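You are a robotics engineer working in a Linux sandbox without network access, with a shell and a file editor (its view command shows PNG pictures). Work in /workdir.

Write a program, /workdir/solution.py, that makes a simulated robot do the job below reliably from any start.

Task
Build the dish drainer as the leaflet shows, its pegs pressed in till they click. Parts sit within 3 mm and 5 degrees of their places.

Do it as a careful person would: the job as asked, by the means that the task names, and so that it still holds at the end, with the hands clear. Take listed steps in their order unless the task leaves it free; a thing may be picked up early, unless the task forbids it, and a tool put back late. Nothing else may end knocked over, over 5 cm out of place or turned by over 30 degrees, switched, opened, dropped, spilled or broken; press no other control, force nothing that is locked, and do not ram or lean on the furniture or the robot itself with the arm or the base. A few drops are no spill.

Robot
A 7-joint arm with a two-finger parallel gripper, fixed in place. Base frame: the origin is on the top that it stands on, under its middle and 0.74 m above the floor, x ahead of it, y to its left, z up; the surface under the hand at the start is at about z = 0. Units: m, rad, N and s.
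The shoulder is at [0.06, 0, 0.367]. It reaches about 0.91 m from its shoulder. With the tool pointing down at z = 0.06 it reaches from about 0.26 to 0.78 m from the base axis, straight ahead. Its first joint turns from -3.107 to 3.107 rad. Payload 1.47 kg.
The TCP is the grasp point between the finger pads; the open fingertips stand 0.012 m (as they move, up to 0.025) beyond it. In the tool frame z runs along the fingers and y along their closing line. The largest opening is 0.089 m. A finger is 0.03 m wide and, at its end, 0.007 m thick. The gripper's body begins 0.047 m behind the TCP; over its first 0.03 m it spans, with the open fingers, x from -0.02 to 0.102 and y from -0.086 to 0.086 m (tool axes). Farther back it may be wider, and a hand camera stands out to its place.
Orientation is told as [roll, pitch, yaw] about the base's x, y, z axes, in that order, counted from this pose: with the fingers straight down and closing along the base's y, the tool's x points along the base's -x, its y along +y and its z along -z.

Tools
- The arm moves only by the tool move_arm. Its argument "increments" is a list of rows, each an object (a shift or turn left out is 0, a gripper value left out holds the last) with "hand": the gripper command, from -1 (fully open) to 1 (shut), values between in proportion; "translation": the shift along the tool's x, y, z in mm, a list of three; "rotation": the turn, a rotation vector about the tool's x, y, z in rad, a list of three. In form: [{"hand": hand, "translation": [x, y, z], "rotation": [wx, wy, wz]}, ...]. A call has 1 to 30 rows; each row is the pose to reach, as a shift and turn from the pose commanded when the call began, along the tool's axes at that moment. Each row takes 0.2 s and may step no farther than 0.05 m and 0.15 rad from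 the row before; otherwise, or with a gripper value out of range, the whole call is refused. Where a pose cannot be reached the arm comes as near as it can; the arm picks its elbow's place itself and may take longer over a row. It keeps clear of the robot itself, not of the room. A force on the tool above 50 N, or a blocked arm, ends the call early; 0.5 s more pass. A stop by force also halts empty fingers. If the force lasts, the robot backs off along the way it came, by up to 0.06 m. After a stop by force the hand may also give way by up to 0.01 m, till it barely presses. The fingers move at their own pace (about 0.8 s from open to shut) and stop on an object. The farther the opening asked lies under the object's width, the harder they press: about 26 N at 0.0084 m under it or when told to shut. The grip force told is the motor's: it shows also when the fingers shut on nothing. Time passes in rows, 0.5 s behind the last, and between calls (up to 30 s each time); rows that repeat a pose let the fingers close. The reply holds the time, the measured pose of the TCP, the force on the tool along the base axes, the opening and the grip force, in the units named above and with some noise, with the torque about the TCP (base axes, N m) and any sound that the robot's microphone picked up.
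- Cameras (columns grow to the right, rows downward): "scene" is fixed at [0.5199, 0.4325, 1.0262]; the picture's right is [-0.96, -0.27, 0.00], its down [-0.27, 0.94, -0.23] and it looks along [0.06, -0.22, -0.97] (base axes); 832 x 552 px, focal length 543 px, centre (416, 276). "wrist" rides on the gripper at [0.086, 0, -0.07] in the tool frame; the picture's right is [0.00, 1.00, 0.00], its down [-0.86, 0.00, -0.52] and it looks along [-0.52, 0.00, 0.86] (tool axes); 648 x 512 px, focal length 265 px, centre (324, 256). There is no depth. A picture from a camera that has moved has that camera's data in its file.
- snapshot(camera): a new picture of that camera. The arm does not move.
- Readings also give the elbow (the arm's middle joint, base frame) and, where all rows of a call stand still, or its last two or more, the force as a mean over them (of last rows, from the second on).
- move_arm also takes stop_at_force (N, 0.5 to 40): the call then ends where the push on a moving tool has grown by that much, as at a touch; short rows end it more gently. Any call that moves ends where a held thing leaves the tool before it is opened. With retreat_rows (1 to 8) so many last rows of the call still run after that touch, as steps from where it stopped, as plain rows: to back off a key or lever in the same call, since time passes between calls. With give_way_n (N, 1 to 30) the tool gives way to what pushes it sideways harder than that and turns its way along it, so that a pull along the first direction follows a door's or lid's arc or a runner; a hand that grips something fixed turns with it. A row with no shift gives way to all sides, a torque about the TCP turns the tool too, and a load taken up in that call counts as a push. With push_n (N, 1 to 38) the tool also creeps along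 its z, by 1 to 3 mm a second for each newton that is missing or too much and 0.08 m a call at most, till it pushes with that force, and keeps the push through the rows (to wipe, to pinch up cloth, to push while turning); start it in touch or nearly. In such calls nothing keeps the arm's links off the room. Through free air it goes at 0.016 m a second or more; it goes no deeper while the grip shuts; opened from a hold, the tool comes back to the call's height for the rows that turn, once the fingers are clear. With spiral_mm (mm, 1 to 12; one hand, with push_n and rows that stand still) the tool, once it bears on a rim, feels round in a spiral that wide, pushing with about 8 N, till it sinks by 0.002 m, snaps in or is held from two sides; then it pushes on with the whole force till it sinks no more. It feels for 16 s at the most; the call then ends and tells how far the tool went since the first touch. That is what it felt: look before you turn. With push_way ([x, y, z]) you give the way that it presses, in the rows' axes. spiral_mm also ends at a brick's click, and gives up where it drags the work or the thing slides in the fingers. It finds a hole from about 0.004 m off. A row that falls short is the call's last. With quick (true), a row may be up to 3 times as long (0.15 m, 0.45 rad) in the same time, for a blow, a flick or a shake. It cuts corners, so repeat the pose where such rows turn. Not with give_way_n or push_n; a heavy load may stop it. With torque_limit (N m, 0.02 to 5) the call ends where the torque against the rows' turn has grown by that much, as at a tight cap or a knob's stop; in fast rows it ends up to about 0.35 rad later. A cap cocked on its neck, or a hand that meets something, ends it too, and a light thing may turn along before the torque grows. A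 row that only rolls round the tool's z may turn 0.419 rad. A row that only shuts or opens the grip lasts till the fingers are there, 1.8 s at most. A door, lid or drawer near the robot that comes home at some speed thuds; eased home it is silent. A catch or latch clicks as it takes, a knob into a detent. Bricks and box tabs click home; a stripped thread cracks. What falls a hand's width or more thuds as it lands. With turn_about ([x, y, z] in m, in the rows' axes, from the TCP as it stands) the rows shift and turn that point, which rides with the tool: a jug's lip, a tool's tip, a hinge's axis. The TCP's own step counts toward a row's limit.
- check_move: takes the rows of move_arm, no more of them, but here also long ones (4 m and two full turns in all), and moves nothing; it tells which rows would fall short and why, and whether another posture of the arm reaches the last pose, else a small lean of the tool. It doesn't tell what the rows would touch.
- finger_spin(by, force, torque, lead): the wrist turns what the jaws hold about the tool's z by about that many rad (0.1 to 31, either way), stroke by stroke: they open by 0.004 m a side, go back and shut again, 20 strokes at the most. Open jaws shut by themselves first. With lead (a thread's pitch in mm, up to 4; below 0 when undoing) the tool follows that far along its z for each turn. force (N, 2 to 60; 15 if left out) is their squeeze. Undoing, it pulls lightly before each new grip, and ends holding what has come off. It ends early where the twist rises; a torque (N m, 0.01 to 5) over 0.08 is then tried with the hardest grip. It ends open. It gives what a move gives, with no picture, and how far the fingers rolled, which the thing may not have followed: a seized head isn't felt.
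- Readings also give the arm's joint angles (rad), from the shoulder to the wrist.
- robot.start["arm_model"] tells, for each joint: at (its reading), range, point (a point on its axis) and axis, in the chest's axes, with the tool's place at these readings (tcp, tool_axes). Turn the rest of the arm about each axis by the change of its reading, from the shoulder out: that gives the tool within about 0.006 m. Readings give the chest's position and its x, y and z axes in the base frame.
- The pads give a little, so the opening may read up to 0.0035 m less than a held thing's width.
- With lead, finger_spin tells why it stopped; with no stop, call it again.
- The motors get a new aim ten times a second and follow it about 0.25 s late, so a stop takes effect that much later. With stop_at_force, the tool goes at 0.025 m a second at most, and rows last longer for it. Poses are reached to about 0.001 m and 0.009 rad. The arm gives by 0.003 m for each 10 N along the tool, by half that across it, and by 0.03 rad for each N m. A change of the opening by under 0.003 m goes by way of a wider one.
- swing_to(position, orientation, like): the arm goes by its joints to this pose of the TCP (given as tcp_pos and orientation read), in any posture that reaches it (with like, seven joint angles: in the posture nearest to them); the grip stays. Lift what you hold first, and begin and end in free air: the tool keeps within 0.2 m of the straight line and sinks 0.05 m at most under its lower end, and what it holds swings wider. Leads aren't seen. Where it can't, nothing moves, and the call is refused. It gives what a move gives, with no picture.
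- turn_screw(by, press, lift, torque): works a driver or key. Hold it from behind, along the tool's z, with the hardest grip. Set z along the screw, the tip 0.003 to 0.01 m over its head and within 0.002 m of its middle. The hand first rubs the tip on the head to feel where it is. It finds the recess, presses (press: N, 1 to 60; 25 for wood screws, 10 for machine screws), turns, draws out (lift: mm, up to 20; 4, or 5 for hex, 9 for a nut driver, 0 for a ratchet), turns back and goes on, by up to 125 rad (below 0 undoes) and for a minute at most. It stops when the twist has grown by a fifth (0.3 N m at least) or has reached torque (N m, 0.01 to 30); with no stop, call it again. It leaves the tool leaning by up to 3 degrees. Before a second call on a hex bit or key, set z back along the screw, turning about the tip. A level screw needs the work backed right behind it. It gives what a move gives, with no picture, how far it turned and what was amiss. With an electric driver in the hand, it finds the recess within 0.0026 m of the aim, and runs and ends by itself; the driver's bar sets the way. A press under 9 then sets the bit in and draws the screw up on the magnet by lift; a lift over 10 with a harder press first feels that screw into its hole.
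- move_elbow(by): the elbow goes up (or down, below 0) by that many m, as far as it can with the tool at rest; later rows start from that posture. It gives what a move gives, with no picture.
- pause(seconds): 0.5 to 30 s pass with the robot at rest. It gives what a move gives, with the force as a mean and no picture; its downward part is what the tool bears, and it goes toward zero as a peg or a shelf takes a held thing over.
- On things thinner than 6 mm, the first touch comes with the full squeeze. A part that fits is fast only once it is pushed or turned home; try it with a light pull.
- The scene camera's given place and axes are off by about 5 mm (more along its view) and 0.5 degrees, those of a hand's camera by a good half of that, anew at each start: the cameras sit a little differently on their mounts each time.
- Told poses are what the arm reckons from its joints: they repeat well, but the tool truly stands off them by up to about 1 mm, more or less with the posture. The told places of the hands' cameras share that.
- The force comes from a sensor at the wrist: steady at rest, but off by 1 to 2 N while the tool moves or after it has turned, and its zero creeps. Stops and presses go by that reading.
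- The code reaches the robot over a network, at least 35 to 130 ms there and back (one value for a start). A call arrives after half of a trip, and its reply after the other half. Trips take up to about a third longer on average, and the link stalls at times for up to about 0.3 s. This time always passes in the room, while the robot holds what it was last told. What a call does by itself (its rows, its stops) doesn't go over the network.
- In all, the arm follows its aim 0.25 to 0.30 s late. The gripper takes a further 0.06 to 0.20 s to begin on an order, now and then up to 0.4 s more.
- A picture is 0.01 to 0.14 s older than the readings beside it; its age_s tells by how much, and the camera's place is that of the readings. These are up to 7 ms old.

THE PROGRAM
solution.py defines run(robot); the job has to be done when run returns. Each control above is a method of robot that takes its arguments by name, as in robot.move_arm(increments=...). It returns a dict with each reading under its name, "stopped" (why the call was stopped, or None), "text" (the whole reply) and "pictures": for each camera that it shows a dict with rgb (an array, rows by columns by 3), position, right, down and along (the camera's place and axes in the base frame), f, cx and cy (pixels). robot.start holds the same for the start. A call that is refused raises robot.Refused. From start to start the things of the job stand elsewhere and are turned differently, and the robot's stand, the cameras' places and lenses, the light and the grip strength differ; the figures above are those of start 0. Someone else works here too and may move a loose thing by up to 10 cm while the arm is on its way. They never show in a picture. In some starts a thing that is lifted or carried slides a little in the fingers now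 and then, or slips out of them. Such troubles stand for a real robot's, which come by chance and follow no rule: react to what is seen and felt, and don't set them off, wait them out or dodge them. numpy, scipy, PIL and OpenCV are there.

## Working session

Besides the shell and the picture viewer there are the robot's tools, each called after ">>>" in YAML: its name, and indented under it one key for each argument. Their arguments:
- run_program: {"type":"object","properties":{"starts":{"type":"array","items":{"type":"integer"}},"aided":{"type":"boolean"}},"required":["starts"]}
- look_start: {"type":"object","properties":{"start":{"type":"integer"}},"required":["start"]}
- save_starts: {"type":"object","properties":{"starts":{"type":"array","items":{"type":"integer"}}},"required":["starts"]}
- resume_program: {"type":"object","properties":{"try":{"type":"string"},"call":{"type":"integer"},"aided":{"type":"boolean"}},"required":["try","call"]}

Start 0 reads:
t: 0.0
tcp_pos: [0.4589, 0.0613, 0.2835]
orientation: [0.0, 0.0, 0.0]
ft_force: [0.0, 0.0, 0.0]
wrist_torque: [0.0, 0.0, 0.0]
width: 0.0888
gripper_force: 0.0
joint angles: [1.513, -0.579, -1.23, 2.318, -0.609, 1.121, -2.505]
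elbow: [0.101, -0.1481, 0.6219]
chest position: [0.0001, -0.0, 0.367]
chest axes: [[1.0, 0.0, 0.0], [0.0, 1.0, 0.0], [0.0, 0.0, 1.0]]
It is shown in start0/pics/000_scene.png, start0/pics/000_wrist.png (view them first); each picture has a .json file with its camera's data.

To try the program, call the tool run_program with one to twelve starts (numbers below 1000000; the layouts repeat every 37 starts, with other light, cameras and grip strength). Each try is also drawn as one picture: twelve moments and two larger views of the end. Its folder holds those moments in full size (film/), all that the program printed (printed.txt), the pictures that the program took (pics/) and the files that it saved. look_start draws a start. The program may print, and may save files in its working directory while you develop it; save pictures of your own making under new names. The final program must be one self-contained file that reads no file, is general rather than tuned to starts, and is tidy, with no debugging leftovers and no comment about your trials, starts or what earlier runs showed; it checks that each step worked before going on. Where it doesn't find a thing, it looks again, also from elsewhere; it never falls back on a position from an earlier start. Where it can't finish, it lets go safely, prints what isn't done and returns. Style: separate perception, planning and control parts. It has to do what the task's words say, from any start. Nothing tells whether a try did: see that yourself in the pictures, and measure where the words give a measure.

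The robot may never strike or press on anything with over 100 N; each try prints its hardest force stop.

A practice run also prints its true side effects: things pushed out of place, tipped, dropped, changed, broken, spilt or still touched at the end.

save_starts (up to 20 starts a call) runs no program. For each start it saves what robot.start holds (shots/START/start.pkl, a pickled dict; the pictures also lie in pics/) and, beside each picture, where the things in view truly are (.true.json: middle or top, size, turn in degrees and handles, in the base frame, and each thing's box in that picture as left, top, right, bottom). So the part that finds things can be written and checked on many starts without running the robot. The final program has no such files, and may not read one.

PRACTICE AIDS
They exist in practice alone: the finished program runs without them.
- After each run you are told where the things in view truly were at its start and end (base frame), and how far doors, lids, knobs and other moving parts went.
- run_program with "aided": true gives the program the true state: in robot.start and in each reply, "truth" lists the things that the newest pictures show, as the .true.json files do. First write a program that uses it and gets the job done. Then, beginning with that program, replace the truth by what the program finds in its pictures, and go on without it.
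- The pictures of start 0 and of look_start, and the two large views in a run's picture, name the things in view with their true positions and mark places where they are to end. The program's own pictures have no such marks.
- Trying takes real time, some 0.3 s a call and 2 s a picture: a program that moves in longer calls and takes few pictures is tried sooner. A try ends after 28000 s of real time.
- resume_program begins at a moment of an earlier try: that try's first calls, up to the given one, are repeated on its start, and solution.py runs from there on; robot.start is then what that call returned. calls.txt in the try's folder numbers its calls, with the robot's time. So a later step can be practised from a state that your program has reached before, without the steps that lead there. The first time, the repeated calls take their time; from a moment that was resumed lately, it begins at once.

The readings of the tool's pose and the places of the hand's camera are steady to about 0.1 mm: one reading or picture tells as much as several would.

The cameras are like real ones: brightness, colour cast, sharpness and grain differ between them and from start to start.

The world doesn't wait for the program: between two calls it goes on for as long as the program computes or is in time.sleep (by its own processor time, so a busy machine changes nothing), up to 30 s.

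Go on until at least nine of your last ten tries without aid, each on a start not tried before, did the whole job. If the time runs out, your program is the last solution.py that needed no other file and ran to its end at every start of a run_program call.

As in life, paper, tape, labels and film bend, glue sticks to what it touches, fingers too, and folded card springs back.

```bash
cd /workdir; ls -laR . | head -50; cat start0/pics/*.json; nproc; free -g; python3 -V; pip list 2>/dev/null
```

```text
.:
total 16
drwxr-xr-x  4 agent agent 4096 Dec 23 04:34 .
drwxr-xr-x 22 root  root  4096 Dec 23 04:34 ..
drwxr-xr-x  2 agent agent 4096 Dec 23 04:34 pics
drwxr-xr-x  3 agent agent 4096 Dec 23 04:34 start0

./pics:
total 8
drwxr-xr-x 2 agent agent 4096 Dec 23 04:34 .
drwxr-xr-x 4 agent agent 4096 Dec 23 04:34 ..

./start0:
total 12
drwxr-xr-x 3 agent agent 4096 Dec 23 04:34 .
drwxr-xr-x 4 agent agent 4096 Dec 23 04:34 ..
drwxr-xr-x 2 agent agent 4096 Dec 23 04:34 pics

./start0/pics:
total 1268
drwxr-xr-x 2 agent agent   4096 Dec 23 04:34 .
drwxr-xr-x 3 agent agent   4096 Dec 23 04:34 ..
-rw-r--r-- 1 agent agent    197 Jan  1  1970 000_scene.json
-rw-r--r-- 1 agent agent 690959 Jan  1  1970 000_scene.png
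-rw-r--r-- 1 agent agent    196 Jan  1  1970 000_wrist.json
-rw-r--r-- 1 agent agent 586991 Jan  1  1970 000_wrist.png
{"position": [0.5199, 0.4325, 1.0262], "right": [-0.9617, -0.274, 0.0], "down": [-0.2666, 0.9355, -0.2318], "along": [0.0635, -0.2229, -0.9728], "f": 542.7, "cx": 416.0, "cy": 276.0, "age_s": 0.04}{"position": [0.3723, 0.0612, 0.3531], "right": [-0.0009, 1.0, -0.001], "down": [0.8563, 0.0013, 0.5164], "along": [0.5164, -0.0004, -0.8563], "f": 265.3, "cx": 324.0, "cy": 256.0, "age_s": 0.033}2
               total        used        free      shared  buff/cache   available
Mem:               3           0           3           0           0           3
Swap:              0           0           0
Python 3.13.15
```

View /workdir/start0/pics/000_scene.png

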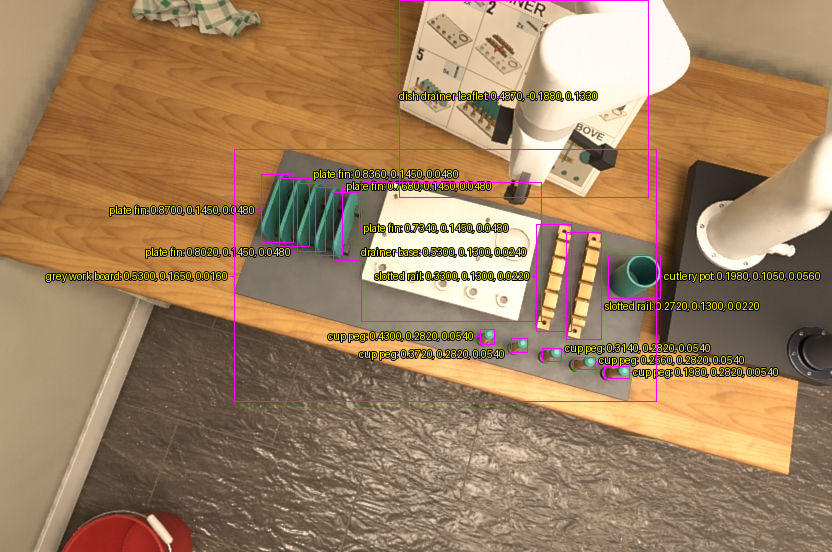

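View /workdir/start0/pics/000_wrist.png

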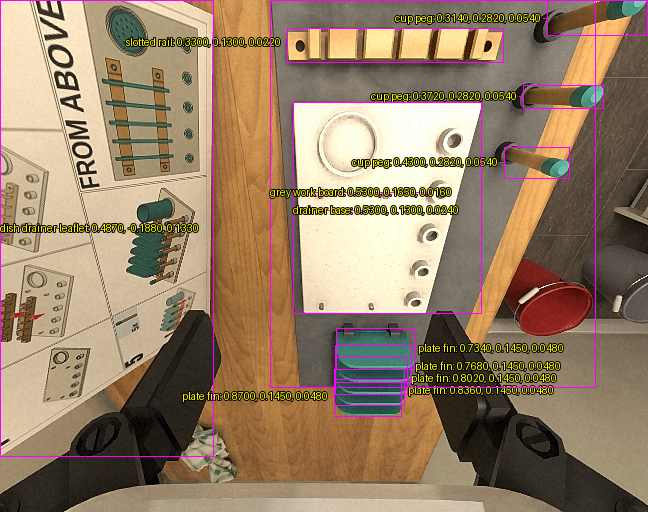

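>>> save_starts:
  starts: [0,1,2,3,4,5,6,7,8,9,10,11,12,13,14,15,16,17,18,19]

```text
shots/0: start.pkl, pics/000_scene.true.json, pics/000_wrist.true.json
shots/1: start.pkl, pics/000_scene.true.json, pics/000_wrist.true.json
shots/2: start.pkl, pics/000_scene.true.json, pics/000_wrist.true.json
shots/3: start.pkl, pics/000_scene.true.json, pics/000_wrist.true.json
shots/4: start.pkl, pics/000_scene.true.json, pics/000_wrist.true.json
shots/5: start.pkl, pics/000_scene.true.json, pics/000_wrist.true.json
shots/6: start.pkl, pics/000_scene.true.json, pics/000_wrist.true.json
shots/7: start.pkl, pics/000_scene.true.json, pics/000_wrist.true.json
shots/8: start.pkl, pics/000_scene.true.json, pics/000_wrist.true.json
shots/9: start.pkl, pics/000_scene.true.json, pics/000_wrist.true.json
shots/10: start.pkl, pics/000_scene.true.json, pics/000_wrist.true.json
shots/11: start.pkl, pics/000_scene.true.json, pics/000_wrist.true.json
shots/12: start.pkl, pics/000_scene.true.json, pics/000_wrist.true.json
shots/13: start.pkl, pics/000_scene.true.json, pics/000_wrist.true.json
shots/14: start.pkl, pics/000_scene.true.json, pics/000_wrist.true.json
shots/15: start.pkl, pics/000_scene.true.json, pics/000_wrist.true.json
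shots/16: start.pkl, pics/000_scene.true.json, pics/000_wrist.true.json
shots/17: start.pkl, pics/000_scene.true.json, pics/000_wrist.true.json
shots/18: start.pkl, pics/000_scene.true.json, pics/000_wrist.true.json
shots/19: start.pkl, pics/000_scene.true.json, pics/000_wrist.true.json
```

```bash
cd /workdir; ls -R shots | head -40; cat shots/0/pics/*scene*.true.json; python3 -c "
import pickle
d=pickle.load(open('shots/0/start.pkl','rb'))
for k,v in d.items():
    if k!='pictures': print(k,v)
"
```

```text
shots:
0
1
10
11
12
13
14
15
16
17
18
19
2
3
4
5
6
7
8
9

shots/0:
pics
start.pkl

shots/0/pics:
000_scene.json
000_scene.png
000_scene.true.json
000_wrist.json
000_wrist.png
000_wrist.true.json

shots/1:
pics
start.pkl

shots/1/pics:
000_scene.json
{"time_s": 0.0, "things": [{"name": "slotted rail", "centre": [0.33, 0.13, 0.022], "size": [0.208, 0.022, 0.028], "yaw": -90.0, "tilt": 0, "foot_top_z": [0.008, 0.036], "box": [536, 224, 571, 331]}, {"name": "slotted rail", "centre": [0.272, 0.13, 0.022], "size": [0.208, 0.022, 0.028], "yaw": -90.0, "tilt": 0, "foot_top_z": [0.008, 0.036], "box": [566, 232, 601, 339]}, {"name": "plate fin", "centre": [0.87, 0.145, 0.048], "size": [0.006, 0.124, 0.078], "yaw": -180.0, "tilt": 0, "foot_top_z": [0.009, 0.087], "box": [261, 174, 293, 242]}, {"name": "plate fin", "centre": [0.836, 0.145, 0.048], "size": [0.006, 0.124, 0.078], "yaw": -180.0, "tilt": 0, "foot_top_z": [0.009, 0.087], "box": [279, 178, 309, 246]}, {"name": "plate fin", "centre": [0.802, 0.145, 0.048], "size": [0.006, 0.124, 0.078], "yaw": -180.0, "tilt": 0, "foot_top_z": [0.009, 0.087], "box": [297, 183, 325, 251]}, {"name": "plate fin", "centre": [0.768, 0.145, 0.048], "size": [0.006, 0.124, 0.078], "yaw": -180.0, "tilt": 0, "foot_top_z": [0.009, 0.087], "box":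 [315, 187, 342, 255]}, {"name": "plate fin", "centre": [0.734, 0.145, 0.048], "size": [0.006, 0.124, 0.078], "yaw": -180.0, "tilt": 0, "foot_top_z": [0.009, 0.087], "box": [333, 192, 359, 260]}, {"name": "cutlery pot", "centre": [0.198, 0.105, 0.056], "size": [0.058, 0.058, 0.095], "yaw": -180.0, "tilt": 0, "foot_top_z": [0.008, 0.103], "box": [608, 255, 660, 298]}, {"name": "cup peg", "centre": [0.43, 0.282, 0.054], "size": [0.016, 0.016, 0.092], "yaw": -180.0, "tilt": 0, "foot_top_z": [0.008, 0.1], "box": [480, 329, 494, 344]}, {"name": "cup peg", "centre": [0.372, 0.282, 0.054], "size": [0.016, 0.016, 0.092], "yaw": -180.0, "tilt": 0, "foot_top_z": [0.008, 0.1], "box": [511, 338, 527, 352]}, {"name": "cup peg", "centre": [0.314, 0.282, 0.054], "size": [0.016, 0.016, 0.092], "yaw": -180.0, "tilt": 0, "foot_top_z": [0.008, 0.1], "box": [542, 348, 561, 361]}, {"name": "cup peg", "centre": [0.256, 0.282, 0.054], "size": [0.016, 0.016, 0.092], "yaw": -180.0, "tilt": 0, "foot_top_z": [0.008, 0.1], "box": [573, 357, 595, 369]}, {"name": "cup peg", "centre": [0.198, 0.282, 0.054], "size": [0.016, 0.016, 0.092], "yaw": -180.0, "tilt": 0, "foot_top_z": [0.008, 0.1], "box": [604, 366, 629, 378]}, {"name": "drainer base", "centre": [0.53, 0.13, 0.024], "size": [0.304, 0.204, 0.031], "yaw": -180.0, "tilt": 0, "foot_top_z": [0.008, 0.039], "box": [361, 182, 541, 321]}, {"name": "grey work board", "centre": [0.53, 0.165, 0.016], "size": [0.76, 0.31, 0.032], "yaw": -180.0, "tilt": 0, "foot_top_z": [0.0, 0.032], "box": [234, 149, 656, 401]}, {"name": "dish drainer leaflet", "centre": [0.487, -0.188, 0.133], "size": [0.42, 0.193, 0.265], "yaw": 167.0, "tilt": 0, "foot_top_z": [0.0, 0.265], "box": [399, 0, 648, 197]}]}stopped None
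text t: 0.0
tcp_pos: [0.4589, 0.0613, 0.2835]
orientation: [0.0, 0.0, 0.0]
ft_force: [0.0, 0.0, 0.0]
wrist_torque: [0.0, 0.0, 0.0]
width: 0.0888
gripper_force: 0.0
joint angles: [1.513, -0.579, -1.23, 2.318, -0.609, 1.121, -2.505]
elbow: [0.101, -0.1481, 0.6219]
chest position: [0.0001, -0.0, 0.367]
chest axes: [[1.0, 0.0, 0.0], [0.0, 1.0, 0.0], [0.0, 0.0, 1.0]]
t 0.0
tcp_pos [0.4589, 0.0613, 0.2835]
orientation [0.0, 0.0, 0.0]
ft_force [0.0, 0.0, 0.0]
wrist_torque [0.0, 0.0, 0.0]
width 0.0888
gripper_force 0.0
joint angles [1.513, -0.579, -1.23, 2.318, -0.609, 1.121, -2.505]
elbow [0.101, -0.1481, 0.6219]
chest position [0.0001, -0.0, 0.367]
chest axes [[1.0, 0.0, 0.0], [0.0, 1.0, 0.0], [0.0, 0.0, 1.0]]
arm_model {'at': [1.5132, -0.57875, -1.23098, 2.3171, -0.60964, 1.12068, -2.50507], 'range': [[-3.05433, 3.05433], [-2.02458, 2.05949], [-3.05433, 3.05433], [-0.05236, 3.15905], [-3.05433, 3.05433], [-1.65806, 3.10669], [-3.05433, 3.05433]], 'point': [[0.06, 0.0, 0.0], [0.06, 0.0, 0.0], [0.0508, -0.16, 0.2453], [0.101, -0.1482, 0.2549], [0.3976, 0.0159, 0.1633], [0.3976, 0.0159, 0.1633], [0.4588, 0.0611, 0.0663]], 'axis': [[0.0, 0.0, 1.0], [-0.9983, 0.0576, 0.0], [-0.0315, -0.5461, 0.8371], [-0.2874, 0.8071, 0.5157], [0.7242, 0.5355, -0.4345], [-0.5945, 0.8041, 0.0], [0.0005, 0.0004, -1.0]], 'slides': [False, False, False, False, False, False, False], 'tcp': [0.4589, 0.0612, -0.0835], 'tool_axes': [[-1.0, -0.0001, -0.0005], [-0.0001, 1.0, 0.0004], [0.0005, 0.0004, -1.0]]}
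```

>>> save_starts:
  starts: [20,21,22,23,24,25,26,27,28,29,30,31,32,33,34,35,36]

```text
shots/20: start.pkl, pics/000_scene.true.json, pics/000_wrist.true.json
shots/21: start.pkl, pics/000_scene.true.json, pics/000_wrist.true.json
shots/22: start.pkl, pics/000_scene.true.json, pics/000_wrist.true.json
shots/23: start.pkl, pics/000_scene.true.json, pics/000_wrist.true.json
shots/24: start.pkl, pics/000_scene.true.json, pics/000_wrist.true.json
shots/25: start.pkl, pics/000_scene.true.json, pics/000_wrist.true.json
shots/26: start.pkl, pics/000_scene.true.json, pics/000_wrist.true.json
shots/27: start.pkl, pics/000_scene.true.json, pics/000_wrist.true.json
shots/28: start.pkl, pics/000_scene.true.json, pics/000_wrist.true.json
shots/29: start.pkl, pics/000_scene.true.json, pics/000_wrist.true.json
shots/30: start.pkl, pics/000_scene.true.json, pics/000_wrist.true.json
shots/31: start.pkl, pics/000_scene.true.json, pics/000_wrist.true.json
shots/32: start.pkl, pics/000_scene.true.json, pics/000_wrist.true.json
shots/33: start.pkl, pics/000_scene.true.json, pics/000_wrist.true.json
shots/34: start.pkl, pics/000_scene.true.json, pics/000_wrist.true.json
shots/35: start.pkl, pics/000_scene.true.json, pics/000_wrist.true.json
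shots/36: start.pkl, pics/000_scene.true.json, pics/000_wrist.true.json
```

```bash
cd /workdir; cat > /tmp/m.py <<'E'
import pickle,json,numpy as np
from PIL import Image
for s in range(37):
    try: d=pickle.load(open(f'shots/{s}/start.pkl','rb'))
    except: continue
    t=json.load(open(f'shots/{s}/pics/000_scene.true.json'))['things']
    p=d['pictures']['scene']
    print(s,d['tcp_pos'],d['orientation'],np.round(p['position'],2),p['f'],d['pictures']['wrist']['f'])
    from collections import defaultdict
    g=defaultdict(list)
    for x in t: g[x['name']].append((*x['centre'][:2],x['yaw']))
    for k in g: print('    ',k,g[k], [x['size'] for x in t if x['name']==k][0])
E
python3 /tmp/m.py | head -100
```

```text
0 [0.4589, 0.0613, 0.2835] [0.0, 0.0, 0.0] [0.52 0.43 1.03] 542.7 265.3
     slotted rail [(0.33, 0.13, -90.0), (0.272, 0.13, -90.0)] [0.208, 0.022, 0.028]
     plate fin [(0.87, 0.145, -180.0), (0.836, 0.145, -180.0), (0.802, 0.145, -180.0), (0.768, 0.145, -180.0), (0.734, 0.145, -180.0)] [0.006, 0.124, 0.078]
     cutlery pot [(0.198, 0.105, -180.0)] [0.058, 0.058, 0.095]
     cup peg [(0.43, 0.282, -180.0), (0.372, 0.282, -180.0), (0.314, 0.282, -180.0), (0.256, 0.282, -180.0), (0.198, 0.282, -180.0)] [0.016, 0.016, 0.092]
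     drainer base [(0.53, 0.13, -180.0)] [0.304, 0.204, 0.031]
     grey work board [(0.53, 0.165, -180.0)] [0.76, 0.31, 0.032]
     dish drainer leaflet [(0.487, -0.188, 167.0)] [0.42, 0.193, 0.265]
1 [0.2955, 0.3719, 0.3373] [0.002, 0.0, 0.002] [0.58 0.42 1.04] 610.0 265.3
     slotted rail [(0.33, 0.08, -90.0), (0.272, 0.08, -90.0)] [0.208, 0.022, 0.028]
     plate fin [(0.87, 0.095, -180.0), (0.836, 0.095, -180.0), (0.802, 0.095, -180.0), (0.768, 0.095, -180.0), (0.734, 0.095, -180.0)] [0.006, 0.124, 0.078]
     cutlery pot [(0.198, 0.055, -180.0)] [0.058, 0.058, 0.095]
     cup peg [(0.43, 0.232, -180.0), (0.372, 0.232, -180.0), (0.314, 0.232, -180.0), (0.256, 0.232, -180.0), (0.198, 0.232, -180.0)] [0.016, 0.016, 0.092]
2 [0.4248, 0.1267, 0.3581] [0.0, 0.0, 0.0] [0.89 0.36 1.29] 758.3 265.3
     slotted rail [(0.33, -0.02, -90.0), (0.494, 0.187, 177.0)] [0.208, 0.022, 0.028]
     plate fin [(0.87, -0.005, -180.0), (0.836, -0.005, -180.0), (0.802, -0.005, -180.0), (0.768, -0.005, -180.0), (0.734, -0.005, -180.0)] [0.006, 0.124, 0.078]
     cutlery pot [(0.269, -0.094, 66.0)] [0.058, 0.058, 0.095]
     cup peg [(0.43, 0.132, -180.0), (0.372, 0.132, -180.0), (0.314, 0.132, -180.0), (0.256, 0.132, -180.0), (0.198, 0.132, -180.0)] [0.016, 0.016, 0.092]
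     drainer base [(0.53, -0.02, -180.0)] [0.304, 0.204, 0.031]
     grey work board [(0.53, 0.015, -180.0)] [0.76, 0.31, 0.032]
3 [0.4923, 0.0563, 0.3225] [0.0, -0.002, 0.0] [0.52 0.48 1.34] 758.3 265.3
     slotted rail [(0.33, 0.03, -90.0), (0.272, 0.03, -90.0)] [0.208, 0.022, 0.028]
     plate fin [(0.87, 0.045, -180.0), (0.836, 0.045, -180.0), (0.802, 0.045, -180.0), (0.768, 0.045, -180.0), (0.734, 0.045, -180.0)] [0.006, 0.124, 0.078]
     cutlery pot [(0.198, 0.005, -180.0)] [0.058, 0.058, 0.095]
     cup peg [(0.43, 0.182, -180.0), (0.372, 0.182, -180.0), (0.314, 0.182, -180.0), (0.256, 0.182, -180.0), (0.198, 0.182, -180.0)] [0.016, 0.016, 0.092]
     drainer base [(0.53, 0.03, -180.0)] [0.304, 0.204, 0.031]
     grey work board [(0.53, 0.065, -180.0)] [0.76, 0.31, 0.032]
     dish drainer leaflet [(0.542, -0.231, 172.0)] [0.42, 0.193, 0.265]
4 [0.4241, 0.316, 0.3123] [0.0, 0.0, 0.0] [0.7  0.32 1.02] 570.1 265.3
     slotted rail [(0.33, 0.03, -90.0), (0.272, 0.03, -90.0)] [0.208, 0.022, 0.028]
     plate fin [(0.87, 0.045, -180.0), (0.836, 0.045, -180.0), (0.802, 0.045, -180.0), (0.768, 0.045, -180.0), (0.734, 0.045, -180.0)] [0.006, 0.124, 0.078]
     cutlery pot [(0.198, 0.005, -180.0)] [0.058, 0.058, 0.095]
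     cup peg [(0.43, 0.182, -180.0), (0.372, 0.182, -180.0), (0.314, 0.182, -180.0), (0.256, 0.182, -180.0), (0.198, 0.182, -180.0)] [0.016, 0.016, 0.092]
     grey work board [(0.53, 0.065, -180.0)] [0.76, 0.31, 0.032]
     drainer base [(0.53, 0.03, -180.0)] [0.304, 0.204, 0.031]
5 [0.4403, -0.1429, 0.319] [0.0, 0.0, 0.0] [0.06 0.51 0.78] 614.2 265.3
     slotted rail [(0.33, 0.03, -90.0), (0.272, 0.03, -90.0)] [0.208, 0.022, 0.028]
     plate fin [(0.87, 0.045, -180.0), (0.836, 0.045, -180.0), (0.802, 0.045, -180.0), (0.768, 0.045, -180.0), (0.734, 0.045, -180.0)] [0.006, 0.124, 0.078]
     cutlery pot [(0.198, 0.005, -180.0)] [0.058, 0.058, 0.095]
     cup peg [(0.43, 0.182, -180.0), (0.372, 0.182, -180.0), (0.314, 0.182, -180.0), (0.256, 0.182, -180.0), (0.198, 0.182, -180.0)] [0.016, 0.016, 0.092]
     dish drainer leaflet [(0.528, -0.273, 179.0)] [0.42, 0.193, 0.265]
     drainer base [(0.53, 0.03, -180.0)] [0.304, 0.204, 0.031]
     grey work board [(0.53, 0.065, -180.0)] [0.76, 0.31, 0.032]
6 [0.2578, 0.3747, 0.28] [0.0, 0.0, 0.0] [0.71 0.45 1.01] 692.7 265.3
     slotted rail [(0.33, 0.08, -90.0), (0.278, -0.021, -87.0)] [0.208, 0.022, 0.028]
     plate fin [(0.87, 0.095, -180.0), (0.836, 0.095, -180.0), (0.802, 0.095, -180.0), (0.768, 0.095, -180.0), (0.734, 0.095, -180.0)] [0.006, 0.124, 0.078]
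     cutlery pot [(0.198, 0.055, -180.0)] [0.058, 0.058, 0.095]
     cup peg [(0.43, 0.232, -180.0), (0.372, 0.232, -180.0), (0.314, 0.232, -180.0), (0.256, 0.232, -180.0), (0.198, 0.232, -180.0)] [0.016, 0.016, 0.092]
7 [0.4195, 0.0817, 0.3309] [0.0, 0.0, 0.0] [0.57 0.44 1.03] 670.8 265.3
     slotted rail [(0.33, 0.03, -90.0), (0.282, -0.03, -91.0)] [0.208, 0.022, 0.028]
     plate fin [(0.87, 0.045, 180.0), (0.836, 0.045, 180.0), (0.802, 0.045, 180.0), (0.768, 0.045, 180.0), (0.734, 0.045, 180.0)] [0.006, 0.124, 0.078]
     cutlery pot [(0.22, -0.105, -2.0)] [0.058, 0.058, 0.095]
     cup peg [(0.43, 0.182, 180.0), (0.372, 0.182, 180.0), (0.314, 0.182, 180.0), (0.256, 0.182, 180.0), (0.198, 0.182, 180.0)] [0.016, 0.016, 0.092]
     drainer base [(0.53, 0.03, 180.0)] [0.304, 0.204, 0.031]
     grey work board [(0.53, 0.065, 180.0)] [0.76, 0.31, 0.032]
     dish drainer leaflet [(0.531, -0.272, 177.0)] [0.42, 0.193, 0.265]
8 [0.4308, 0.3155, 0.3376] [0.0, 0.0, 0.0] [0.84 0.26 1.02] 558.2 265.3
     slotted rail [(0.33, 0.08, -90.0), (0.272, 0.08, -90.0)] [0.208, 0.022, 0.028]
     plate fin [(0.87, 0.095, -180.0), (0.836, 0.095, -180.0), (0.802, 0.095, -180.0), (0.768, 0.095, -180.0), (0.734, 0.095, -180.0)] [0.006, 0.124, 0.078]
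     cutlery pot [(0.198, 0.055, -180.0)] [0.058, 0.058, 0.095]
     cup peg [(0.43, 0.232, -180.0), (0.372, 0.232, -180.0), (0.314, 0.232, -180.0), (0.256, 0.232, -180.0), (0.198, 0.232, -180.0)] [0.016, 0.016, 0.092]
     grey work board [(0.53, 0.115, -180.0)] [0.76, 0.31, 0.032]
     drainer base [(0.53, 0.08, -180.0)] [0.304, 0.204, 0.031]
9 [0.4641, -0.1501, 0.2578] [0.0, 0.0, 0.0] [0.47 0.25 1.02] 543.7 265.3
     slotted rail [(0.33, 0.03, -90.0), (0.272, 0.03, -90.0)] [0.208, 0.022, 0.028]
     plate fin [(0.87, 0.045, -180.0), (0.836, 0.045, -180.0), (0.802, 0.045, -180.0), (0.768, 0.045, -180.0), (0.734, 0.045, -180.0)] [0.006, 0.124, 0.078]
     cutlery pot [(0.198, 0.005, -180.0)] [0.058, 0.058, 0.095]
     cup peg [(0.43, 0.182, -180.0), (0.372, 0.182, -180.0), (0.314, 0.182, -180.0), (0.256, 0.182, -180.0), (0.198, 0.182, -180.0)] [0.016, 0.016, 0.092]
     dish drainer leaflet [(0.537, -0.278, -165.0)] [0.42, 0.193, 0.265]
     drainer base [(0.53, 0.03, -180.0)] [0.304, 0.204, 0.031]
     grey work board [(0.53, 0.065, -180.0)] [0.76, 0.31, 0.032]
10 [0.3789, 0.1764, 0.3418] [0.0, 0.0, 0.0] [0.66 0.32 1.04] 660.0 265.3
     slotted rail [(0.33, 0.03, -90.0), (0.272, 0.03, -90.0)] [0.208, 0.022, 0.028]
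     plate fin [(0.87, 0.045, -180.0), (0.836, 0.045, -180.0), (0.802, 0.045, -180.0), (0.768, 0.045, -180.0), (0.734, 0.045, -180.0)] [0.006, 0.124, 0.078]
     cutlery pot [(0.198, 0.005, -180.0)] [0.058, 0.058, 0.095]
     cup peg [(0.43, 0.182, -180.0), (0.372, 0.182, -180.0), (0.314, 0.182, -180.0), (0.256, 0.182, -180.0), (0.198, 0.182, -180.0)] [0.016, 0.016, 0.092]
     drainer base [(0.53, 0.03, -180.0)] [0.304, 0.204, 0.031]
     grey work board [(0.53, 0.065, -180.0)] [0.76, 0.31, 0.032]
11 [0.5181, -0.0853, 0.3584] [0.0, 0.0, 0.0] [0.56 0.5  1.37] 758.3 265.3
     slotted rail [(0.33, 0.03, -90.0), (0.272, 0.03, -90.0)] [0.208, 0.022, 0.028]
     plate fin [(0.87, 0.045, -180.0), (0.836, 0.045, -180.0), (0.802, 0.045, -180.0), (0.768, 0.045, -180.0), (0.734, 0.045, -180.0)] [0.006, 0.124, 0.078]
     cutlery pot [(0.198, 0.005, -180.0)] [0.058, 0.058, 0.095]
     cup peg [(0.43, 0.182, -180.0), (0.372, 0.182, -180.0), (0.314, 0.182, -180.0), (0.256, 0.182, -180.0), (0.198, 0.182, -180.0)] [0.016, 0.016, 0.092]
     dish drainer leaflet [(0.655, -0.23, 178.0)] [0.42, 0.193, 0.265]
     drainer base [(0.53, 0.03, -180.0)] [0.304, 0.204, 0.031]
     grey work board [(0.53, 0.065, -180.0)] [0.76, 0.31, 0.032]
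12 [0.4156, 0.2042, 0.3385] [0.0, 0.0, 0.0] [0.25 0.32 1.33] 758.3 265.3
     slotted rail [(0.33, -0.02, -90.0), (0.272, -0.02, -90.0)] [0.208, 0.022, 0.028]
     plate fin [(0.87, -0.005, -180.0), (0.836, -0.005, -180.0), (0.802, -0.005, -180.0), (0.768, -0.005, -180.0), (0.734, -0.005, -180.0)] [0.006, 0.124, 0.078]
     cutlery pot [(0.198, -0.045, -180.0)] [0.058, 0.058, 0.095]
     cup peg [(0.43, 0.132, -180.0), (0.372, 0.132, -180.0), (0.314, 0.132, -180.0), (0.256, 0.132, -180.0), (0.198, 0.132, -180.0)] [0.016, 0.016, 0.092]
     grey work board [(0.53, 0.015, -180.0)] [0.76, 0.31, 0.032]
     drainer base [(0.53, -0.02, -180.0)] [0.304, 0.204, 0.031]
13 [0.4625, -0.011, 0.2844] [0.0, 0.0, 0.0] [0.48 0.33 1.  ] 568.3 265.3
     slotted rail [(0.33, -0.02, -90.0), (0.272, -0.02, -90.0)] [0.208, 0.022, 0.028]
     plate fin [(0.87, -0.005, -180.0), (0.836, -0.005, -180.0), (0.802, -0.005, -180.0), (0.768, -0.005, -180.0), (0.734, -0.005, -180.0)] [0.006, 0.124, 0.078]
     cutlery pot [(0.198, -0.045, -180.0)] [0.058, 0.058, 0.095]
     cup peg [(0.43, 0.132, -180.0), (0.372, 0.132, -180.0), (0.314, 0.132, -180.0), (0.256, 0.132, -180.0), (0.198, 0.132, -180.0)] [0.016, 0.016, 0.092]
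     drainer base [(0.53, -0.02, -180.0)] [0.304, 0.204, 0.031]
     grey work board [(0.53, 0.015, -180.0)] [0.76, 0.31, 0.032]Traceback (most recent call last):
  File "/tmp/m.py", line 12, in <module>
    for k in g: print('    ',k,g[k], [x['size'] for x in t if x['name']==k][0])
                ~~~~~^^^^^^^^^^^^^^^^^^^^^^^^^^^^^^^^^^^^^^^^^^^^^^^^^^^^^^^^^^
BrokenPipeError: [Errno 32] Broken pipe
```

```bash
cd /workdir; cat > /tmp/m.py <<'E'
import pickle,json,numpy as np
from PIL import Image, ImageDraw
from collections import defaultdict
for s in range(37):
    d=pickle.load(open(f'shots/{s}/start.pkl','rb'))
    t=json.load(open(f'shots/{s}/pics/000_scene.true.json'))['things']
    t2=json.load(open(f'shots/{s}/pics/000_wrist.true.json'))['things']
    p=d['pictures']['scene']
    g=defaultdict(set)
    for x in t+t2: g[x['name']].add((*x['centre'],x['yaw']))
    print(s,'tcp',d['tcp_pos'],'base',list(g['drainer base']),'rails',sorted(g['slotted rail']),'pot',list(g['cutlery pot']),'leaf',list(g['dish drainer leaflet']),len(g['plate fin']),len(g['cup peg']), sorted(g['cup peg'])[0][:2],sorted(g['plate fin'])[0][:2],[k for k in g if k not in('drainer base','slotted rail','cutlery pot','dish drainer leaflet','plate fin','cup peg','grey work board')])
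for k in range(0,37,12):
    M=Image.new('RGB',(4*500,3*332))
    for i,s in enumerate(range(k,min(37,k+12))):
        im=Image.open(f'shots/{s}/pics/000_scene.png').resize((500,332)); ImageDraw.Draw(im).text((3,3),str(s),fill='red')
        M.paste(im,(i%4*500,i//4*332))
    M.save(f'/tmp/m{k}.jpg',quality=90)
E
python3 /tmp/m.py
```

```text
0 tcp [0.4589, 0.0613, 0.2835] base [(0.53, 0.13, 0.024, -180.0)] rails [(0.272, 0.13, 0.022, -90.0), (0.33, 0.13, 0.022, -90.0)] pot [(0.198, 0.105, 0.056, -180.0)] leaf [(0.487, -0.188, 0.133, 167.0)] 5 5 (0.198, 0.282) (0.734, 0.145) []
1 tcp [0.2955, 0.3719, 0.3373] base [] rails [(0.272, 0.08, 0.022, -90.0), (0.33, 0.08, 0.022, -90.0)] pot [(0.198, 0.055, 0.056, -180.0)] leaf [] 5 5 (0.198, 0.232) (0.734, 0.095) []
2 tcp [0.4248, 0.1267, 0.3581] base [(0.53, -0.02, 0.024, -180.0)] rails [(0.33, -0.02, 0.022, -90.0), (0.494, 0.187, 0.014, 177.0)] pot [(0.269, -0.094, 0.056, 66.0)] leaf [] 5 5 (0.198, 0.132) (0.734, -0.005) []
3 tcp [0.4923, 0.0563, 0.3225] base [(0.53, 0.03, 0.024, -180.0)] rails [(0.272, 0.03, 0.022, -90.0), (0.33, 0.03, 0.022, -90.0)] pot [(0.198, 0.005, 0.056, -180.0)] leaf [(0.542, -0.231, 0.133, 172.0)] 5 5 (0.198, 0.182) (0.734, 0.045) []
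4 tcp [0.4241, 0.316, 0.3123] base [(0.53, 0.03, 0.024, -180.0)] rails [(0.272, 0.03, 0.022, -90.0), (0.33, 0.03, 0.022, -90.0)] pot [(0.198, 0.005, 0.056, -180.0)] leaf [] 5 5 (0.198, 0.182) (0.734, 0.045) []
5 tcp [0.4403, -0.1429, 0.319] base [(0.53, 0.03, 0.024, -180.0)] rails [(0.272, 0.03, 0.022, -90.0), (0.33, 0.03, 0.022, -90.0)] pot [(0.198, 0.005, 0.056, -180.0)] leaf [(0.528, -0.273, 0.133, 179.0)] 5 5 (0.198, 0.182) (0.734, 0.045) []
6 tcp [0.2578, 0.3747, 0.28] base [] rails [(0.278, -0.021, 0.022, -87.0), (0.33, 0.08, 0.022, -90.0)] pot [(0.198, 0.055, 0.056, -180.0)] leaf [] 5 5 (0.198, 0.232) (0.734, 0.095) []
7 tcp [0.4195, 0.0817, 0.3309] base [(0.53, 0.03, 0.024, 180.0)] rails [(0.282, -0.03, 0.022, -91.0), (0.33, 0.03, 0.022, -90.0)] pot [(0.22, -0.105, 0.053, -2.0)] leaf [(0.531, -0.272, 0.133, 177.0)] 5 5 (0.198, 0.182) (0.734, 0.045) []
8 tcp [0.4308, 0.3155, 0.3376] base [(0.53, 0.08, 0.024, -180.0)] rails [(0.272, 0.08, 0.022, -90.0), (0.33, 0.08, 0.022, -90.0)] pot [(0.198, 0.055, 0.056, -180.0)] leaf [] 5 5 (0.198, 0.232) (0.734, 0.095) []
9 tcp [0.4641, -0.1501, 0.2578] base [(0.53, 0.03, 0.024, -180.0)] rails [(0.272, 0.03, 0.022, -90.0), (0.33, 0.03, 0.022, -90.0)] pot [(0.198, 0.005, 0.056, -180.0)] leaf [(0.537, -0.278, 0.133, -165.0)] 5 5 (0.198, 0.182) (0.734, 0.045) []
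10 tcp [0.3789, 0.1764, 0.3418] base [(0.53, 0.03, 0.024, -180.0)] rails [(0.272, 0.03, 0.022, -90.0), (0.33, 0.03, 0.022, -90.0)] pot [(0.198, 0.005, 0.056, -180.0)] leaf [] 5 5 (0.198, 0.182) (0.734, 0.045) []
11 tcp [0.5181, -0.0853, 0.3584] base [(0.53, 0.03, 0.024, -180.0)] rails [(0.272, 0.03, 0.022, -90.0), (0.33, 0.03, 0.022, -90.0)] pot [(0.198, 0.005, 0.056, -180.0)] leaf [(0.655, -0.23, 0.133, 178.0)] 5 5 (0.198, 0.182) (0.734, 0.045) []
12 tcp [0.4156, 0.2042, 0.3385] base [(0.53, -0.02, 0.024, -180.0)] rails [(0.272, -0.02, 0.022, -90.0), (0.33, -0.02, 0.022, -90.0)] pot [(0.198, -0.045, 0.056, -180.0)] leaf [] 5 5 (0.198, 0.132) (0.734, -0.005) []
13 tcp [0.4625, -0.011, 0.2844] base [(0.53, -0.02, 0.024, -180.0)] rails [(0.272, -0.02, 0.022, -90.0), (0.33, -0.02, 0.022, -90.0)] pot [(0.198, -0.045, 0.056, -180.0)] leaf [(0.53, -0.305, 0.133, 179.0)] 5 5 (0.198, 0.132) (0.734, -0.005) []
14 tcp [0.3601, 0.1223, 0.2729] base [(0.53, 0.08, 0.024, -180.0)] rails [(0.272, 0.08, 0.022, -90.0), (0.33, 0.08, 0.022, -90.0)] pot [(0.198, 0.055, 0.056, -180.0)] leaf [(0.49, -0.172, 0.133, 178.0)] 5 5 (0.198, 0.232) (0.734, 0.095) []
15 tcp [0.4315, -0.1669, 0.3153] base [(0.53, 0.08, 0.024, -180.0)] rails [(0.272, 0.08, 0.022, -90.0), (0.496, 0.306, 0.014, 171.0)] pot [(0.198, 0.055, 0.056, -180.0)] leaf [(0.53, -0.24, 0.133, 180.0)] 5 5 (0.198, 0.232) (0.734, 0.095) []
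16 tcp [0.4546, 0.0849, 0.3126] base [(0.53, 0.03, 0.024, -180.0)] rails [(0.272, 0.03, 0.022, -90.0), (0.33, 0.03, 0.022, -90.0)] pot [(0.198, 0.005, 0.056, -180.0)] leaf [] 5 5 (0.198, 0.182) (0.734, 0.045) []
17 tcp [0.4283, 0.2082, 0.3141] base [(0.53, 0.03, 0.024, -180.0)] rails [(0.273, -0.024, 0.022, 100.0), (0.33, 0.03, 0.022, -90.0)] pot [(0.198, 0.005, 0.056, -180.0)] leaf [] 5 5 (0.198, 0.182) (0.734, 0.045) []
18 tcp [0.4564, -0.0806, 0.2945] base [(0.53, 0.03, 0.024, -180.0)] rails [(0.272, 0.03, 0.022, -90.0), (0.33, 0.03, 0.022, -90.0)] pot [(0.198, 0.005, 0.056, -180.0)] leaf [(0.525, -0.265, 0.133, 177.0)] 5 5 (0.198, 0.182) (0.734, 0.045) []
19 tcp [0.4548, 0.0853, 0.2717] base [(0.53, -0.02, 0.024, -180.0)] rails [(0.272, -0.02, 0.022, -90.0), (0.33, -0.02, 0.022, -90.0)] pot [(0.198, -0.045, 0.056, -180.0)] leaf [(0.539, -0.306, 0.133, -169.0)] 5 5 (0.198, 0.132) (0.734, -0.005) []
20 tcp [0.3175, 0.3536, 0.2485] base [(0.53, 0.03, 0.024, -180.0)] rails [(0.272, 0.03, 0.022, -90.0), (0.396, 0.254, 0.011, 175.0)] pot [(0.198, 0.005, 0.056, -180.0)] leaf [] 5 5 (0.198, 0.182) (0.734, 0.045) []
21 tcp [0.3101, -0.1955, 0.2675] base [(0.53, 0.03, 0.024, -180.0)] rails [(0.272, 0.03, 0.022, -90.0), (0.33, 0.03, 0.022, -90.0)] pot [(0.198, 0.005, 0.056, -180.0)] leaf [(0.614, -0.281, 0.133, -179.0)] 5 5 (0.198, 0.182) (0.734, 0.045) []
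22 tcp [0.4572, -0.0739, 0.2984] base [(0.53, 0.13, 0.024, -180.0)] rails [(0.275, 0.146, 0.022, 92.0), (0.33, 0.13, 0.022, -90.0)] pot [(0.198, 0.105, 0.056, -180.0)] leaf [(0.438, -0.158, 0.133, -172.0)] 5 5 (0.198, 0.282) (0.734, 0.145) []
23 tcp [0.457, -0.0733, 0.3005] base [(0.53, 0.03, 0.024, -180.0)] rails [(0.272, 0.03, 0.022, -90.0), (0.33, 0.03, 0.022, -90.0)] pot [(0.198, 0.005, 0.056, -180.0)] leaf [(0.528, -0.258, 0.133, -178.0)] 5 5 (0.198, 0.182) (0.734, 0.045) []
24 tcp [0.4105, 0.2135, 0.3569] base [(0.53, -0.02, 0.024, -180.0)] rails [(0.272, -0.02, 0.022, -90.0), (0.343, -0.084, 0.022, 89.0)] pot [(0.225, 0.197, 0.052, -87.0)] leaf [] 5 5 (0.198, 0.132) (0.734, -0.005) []
25 tcp [0.4582, 0.0675, 0.2752] base [(0.53, 0.08, 0.024, -180.0)] rails [(0.272, 0.08, 0.022, -90.0), (0.33, 0.08, 0.022, -90.0)] pot [(0.198, 0.055, 0.056, -180.0)] leaf [(0.599, -0.179, 0.133, 179.0)] 5 5 (0.198, 0.232) (0.734, 0.095) []
26 tcp [0.4227, 0.1337, 0.3588] base [(0.53, 0.03, 0.024, -180.0)] rails [(0.272, 0.03, 0.022, -90.0), (0.33, 0.03, 0.022, -90.0)] pot [(0.198, 0.005, 0.056, -180.0)] leaf [] 5 5 (0.198, 0.182) (0.734, 0.045) []
27 tcp [0.4131, -0.0126, 0.345] base [(0.53, 0.08, 0.024, -180.0)] rails [(0.255, 0.078, 0.022, -90.0), (0.33, 0.08, 0.022, -90.0)] pot [(0.198, 0.055, 0.056, -180.0)] leaf [(0.43, -0.23, 0.133, -169.0)] 5 5 (0.198, 0.232) (0.734, 0.095) []
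28 tcp [0.4331, -0.1634, 0.2963] base [(0.53, 0.08, 0.024, -180.0)] rails [(0.274, -0.036, 0.022, 84.0), (0.33, 0.08, 0.022, -90.0)] pot [(0.266, 0.165, 0.056, -24.0)] leaf [(0.578, -0.204, 0.133, -170.0)] 5 5 (0.198, 0.232) (0.734, 0.095) []
29 tcp [0.3911, 0.1176, 0.2787] base [(0.53, 0.03, 0.024, -180.0)] rails [(0.272, 0.03, 0.022, -90.0), (0.33, 0.03, 0.022, -90.0)] pot [(0.198, 0.005, 0.056, -180.0)] leaf [] 5 5 (0.198, 0.182) (0.734, 0.045) []
30 tcp [0.4599, -0.0509, 0.2629] base [(0.53, 0.03, 0.024, -180.0)] rails [(0.272, 0.03, 0.022, -90.0), (0.33, 0.03, 0.022, -90.0)] pot [(0.198, 0.005, 0.056, -180.0)] leaf [(0.473, -0.217, 0.133, -179.0)] 5 5 (0.198, 0.182) (0.734, 0.045) []
31 tcp [0.2842, 0.2656, 0.2987] base [(0.53, 0.03, 0.024, -180.0)] rails [(0.272, 0.03, 0.022, -90.0), (0.33, 0.03, 0.022, -90.0)] pot [(0.198, 0.005, 0.056, -180.0)] leaf [] 5 5 (0.198, 0.182) (0.734, 0.045) []
32 tcp [0.3626, 0.3527, 0.3516] base [] rails [(0.272, 0.03, 0.022, -90.0), (0.33, 0.03, 0.022, -90.0)] pot [(0.198, 0.005, 0.056, -180.0)] leaf [] 5 5 (0.198, 0.182) (0.734, 0.045) []
33 tcp [0.3957, 0.1463, 0.2505] base [(0.53, 0.03, 0.024, -180.0)] rails [(0.272, 0.03, 0.022, -90.0), (0.33, 0.03, 0.022, -90.0)] pot [(0.198, 0.005, 0.056, -180.0)] leaf [] 5 5 (0.198, 0.182) (0.734, 0.045) []
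34 tcp [0.243, 0.4505, 0.2808] base [] rails [(0.272, 0.13, 0.022, -90.0), (0.33, 0.13, 0.022, -90.0)] pot [(0.198, 0.105, 0.056, -180.0)] leaf [] 5 5 (0.198, 0.282) (0.734, 0.145) []
35 tcp [0.5166, -0.137, 0.2711] base [(0.53, 0.03, 0.024, -180.0)] rails [(0.272, 0.03, 0.022, -90.0), (0.33, 0.03, 0.022, -90.0)] pot [(0.198, 0.005, 0.056, -180.0)] leaf [(0.523, -0.223, 0.133, 178.0)] 5 5 (0.198, 0.182) (0.734, 0.045) []
36 tcp [0.3819, 0.1031, 0.2698] base [(0.53, 0.03, 0.024, -180.0)] rails [(0.272, 0.03, 0.022, -90.0), (0.33, 0.03, 0.022, -90.0)] pot [(0.198, 0.005, 0.056, -180.0)] leaf [] 5 5 (0.198, 0.182) (0.734, 0.045) []
```

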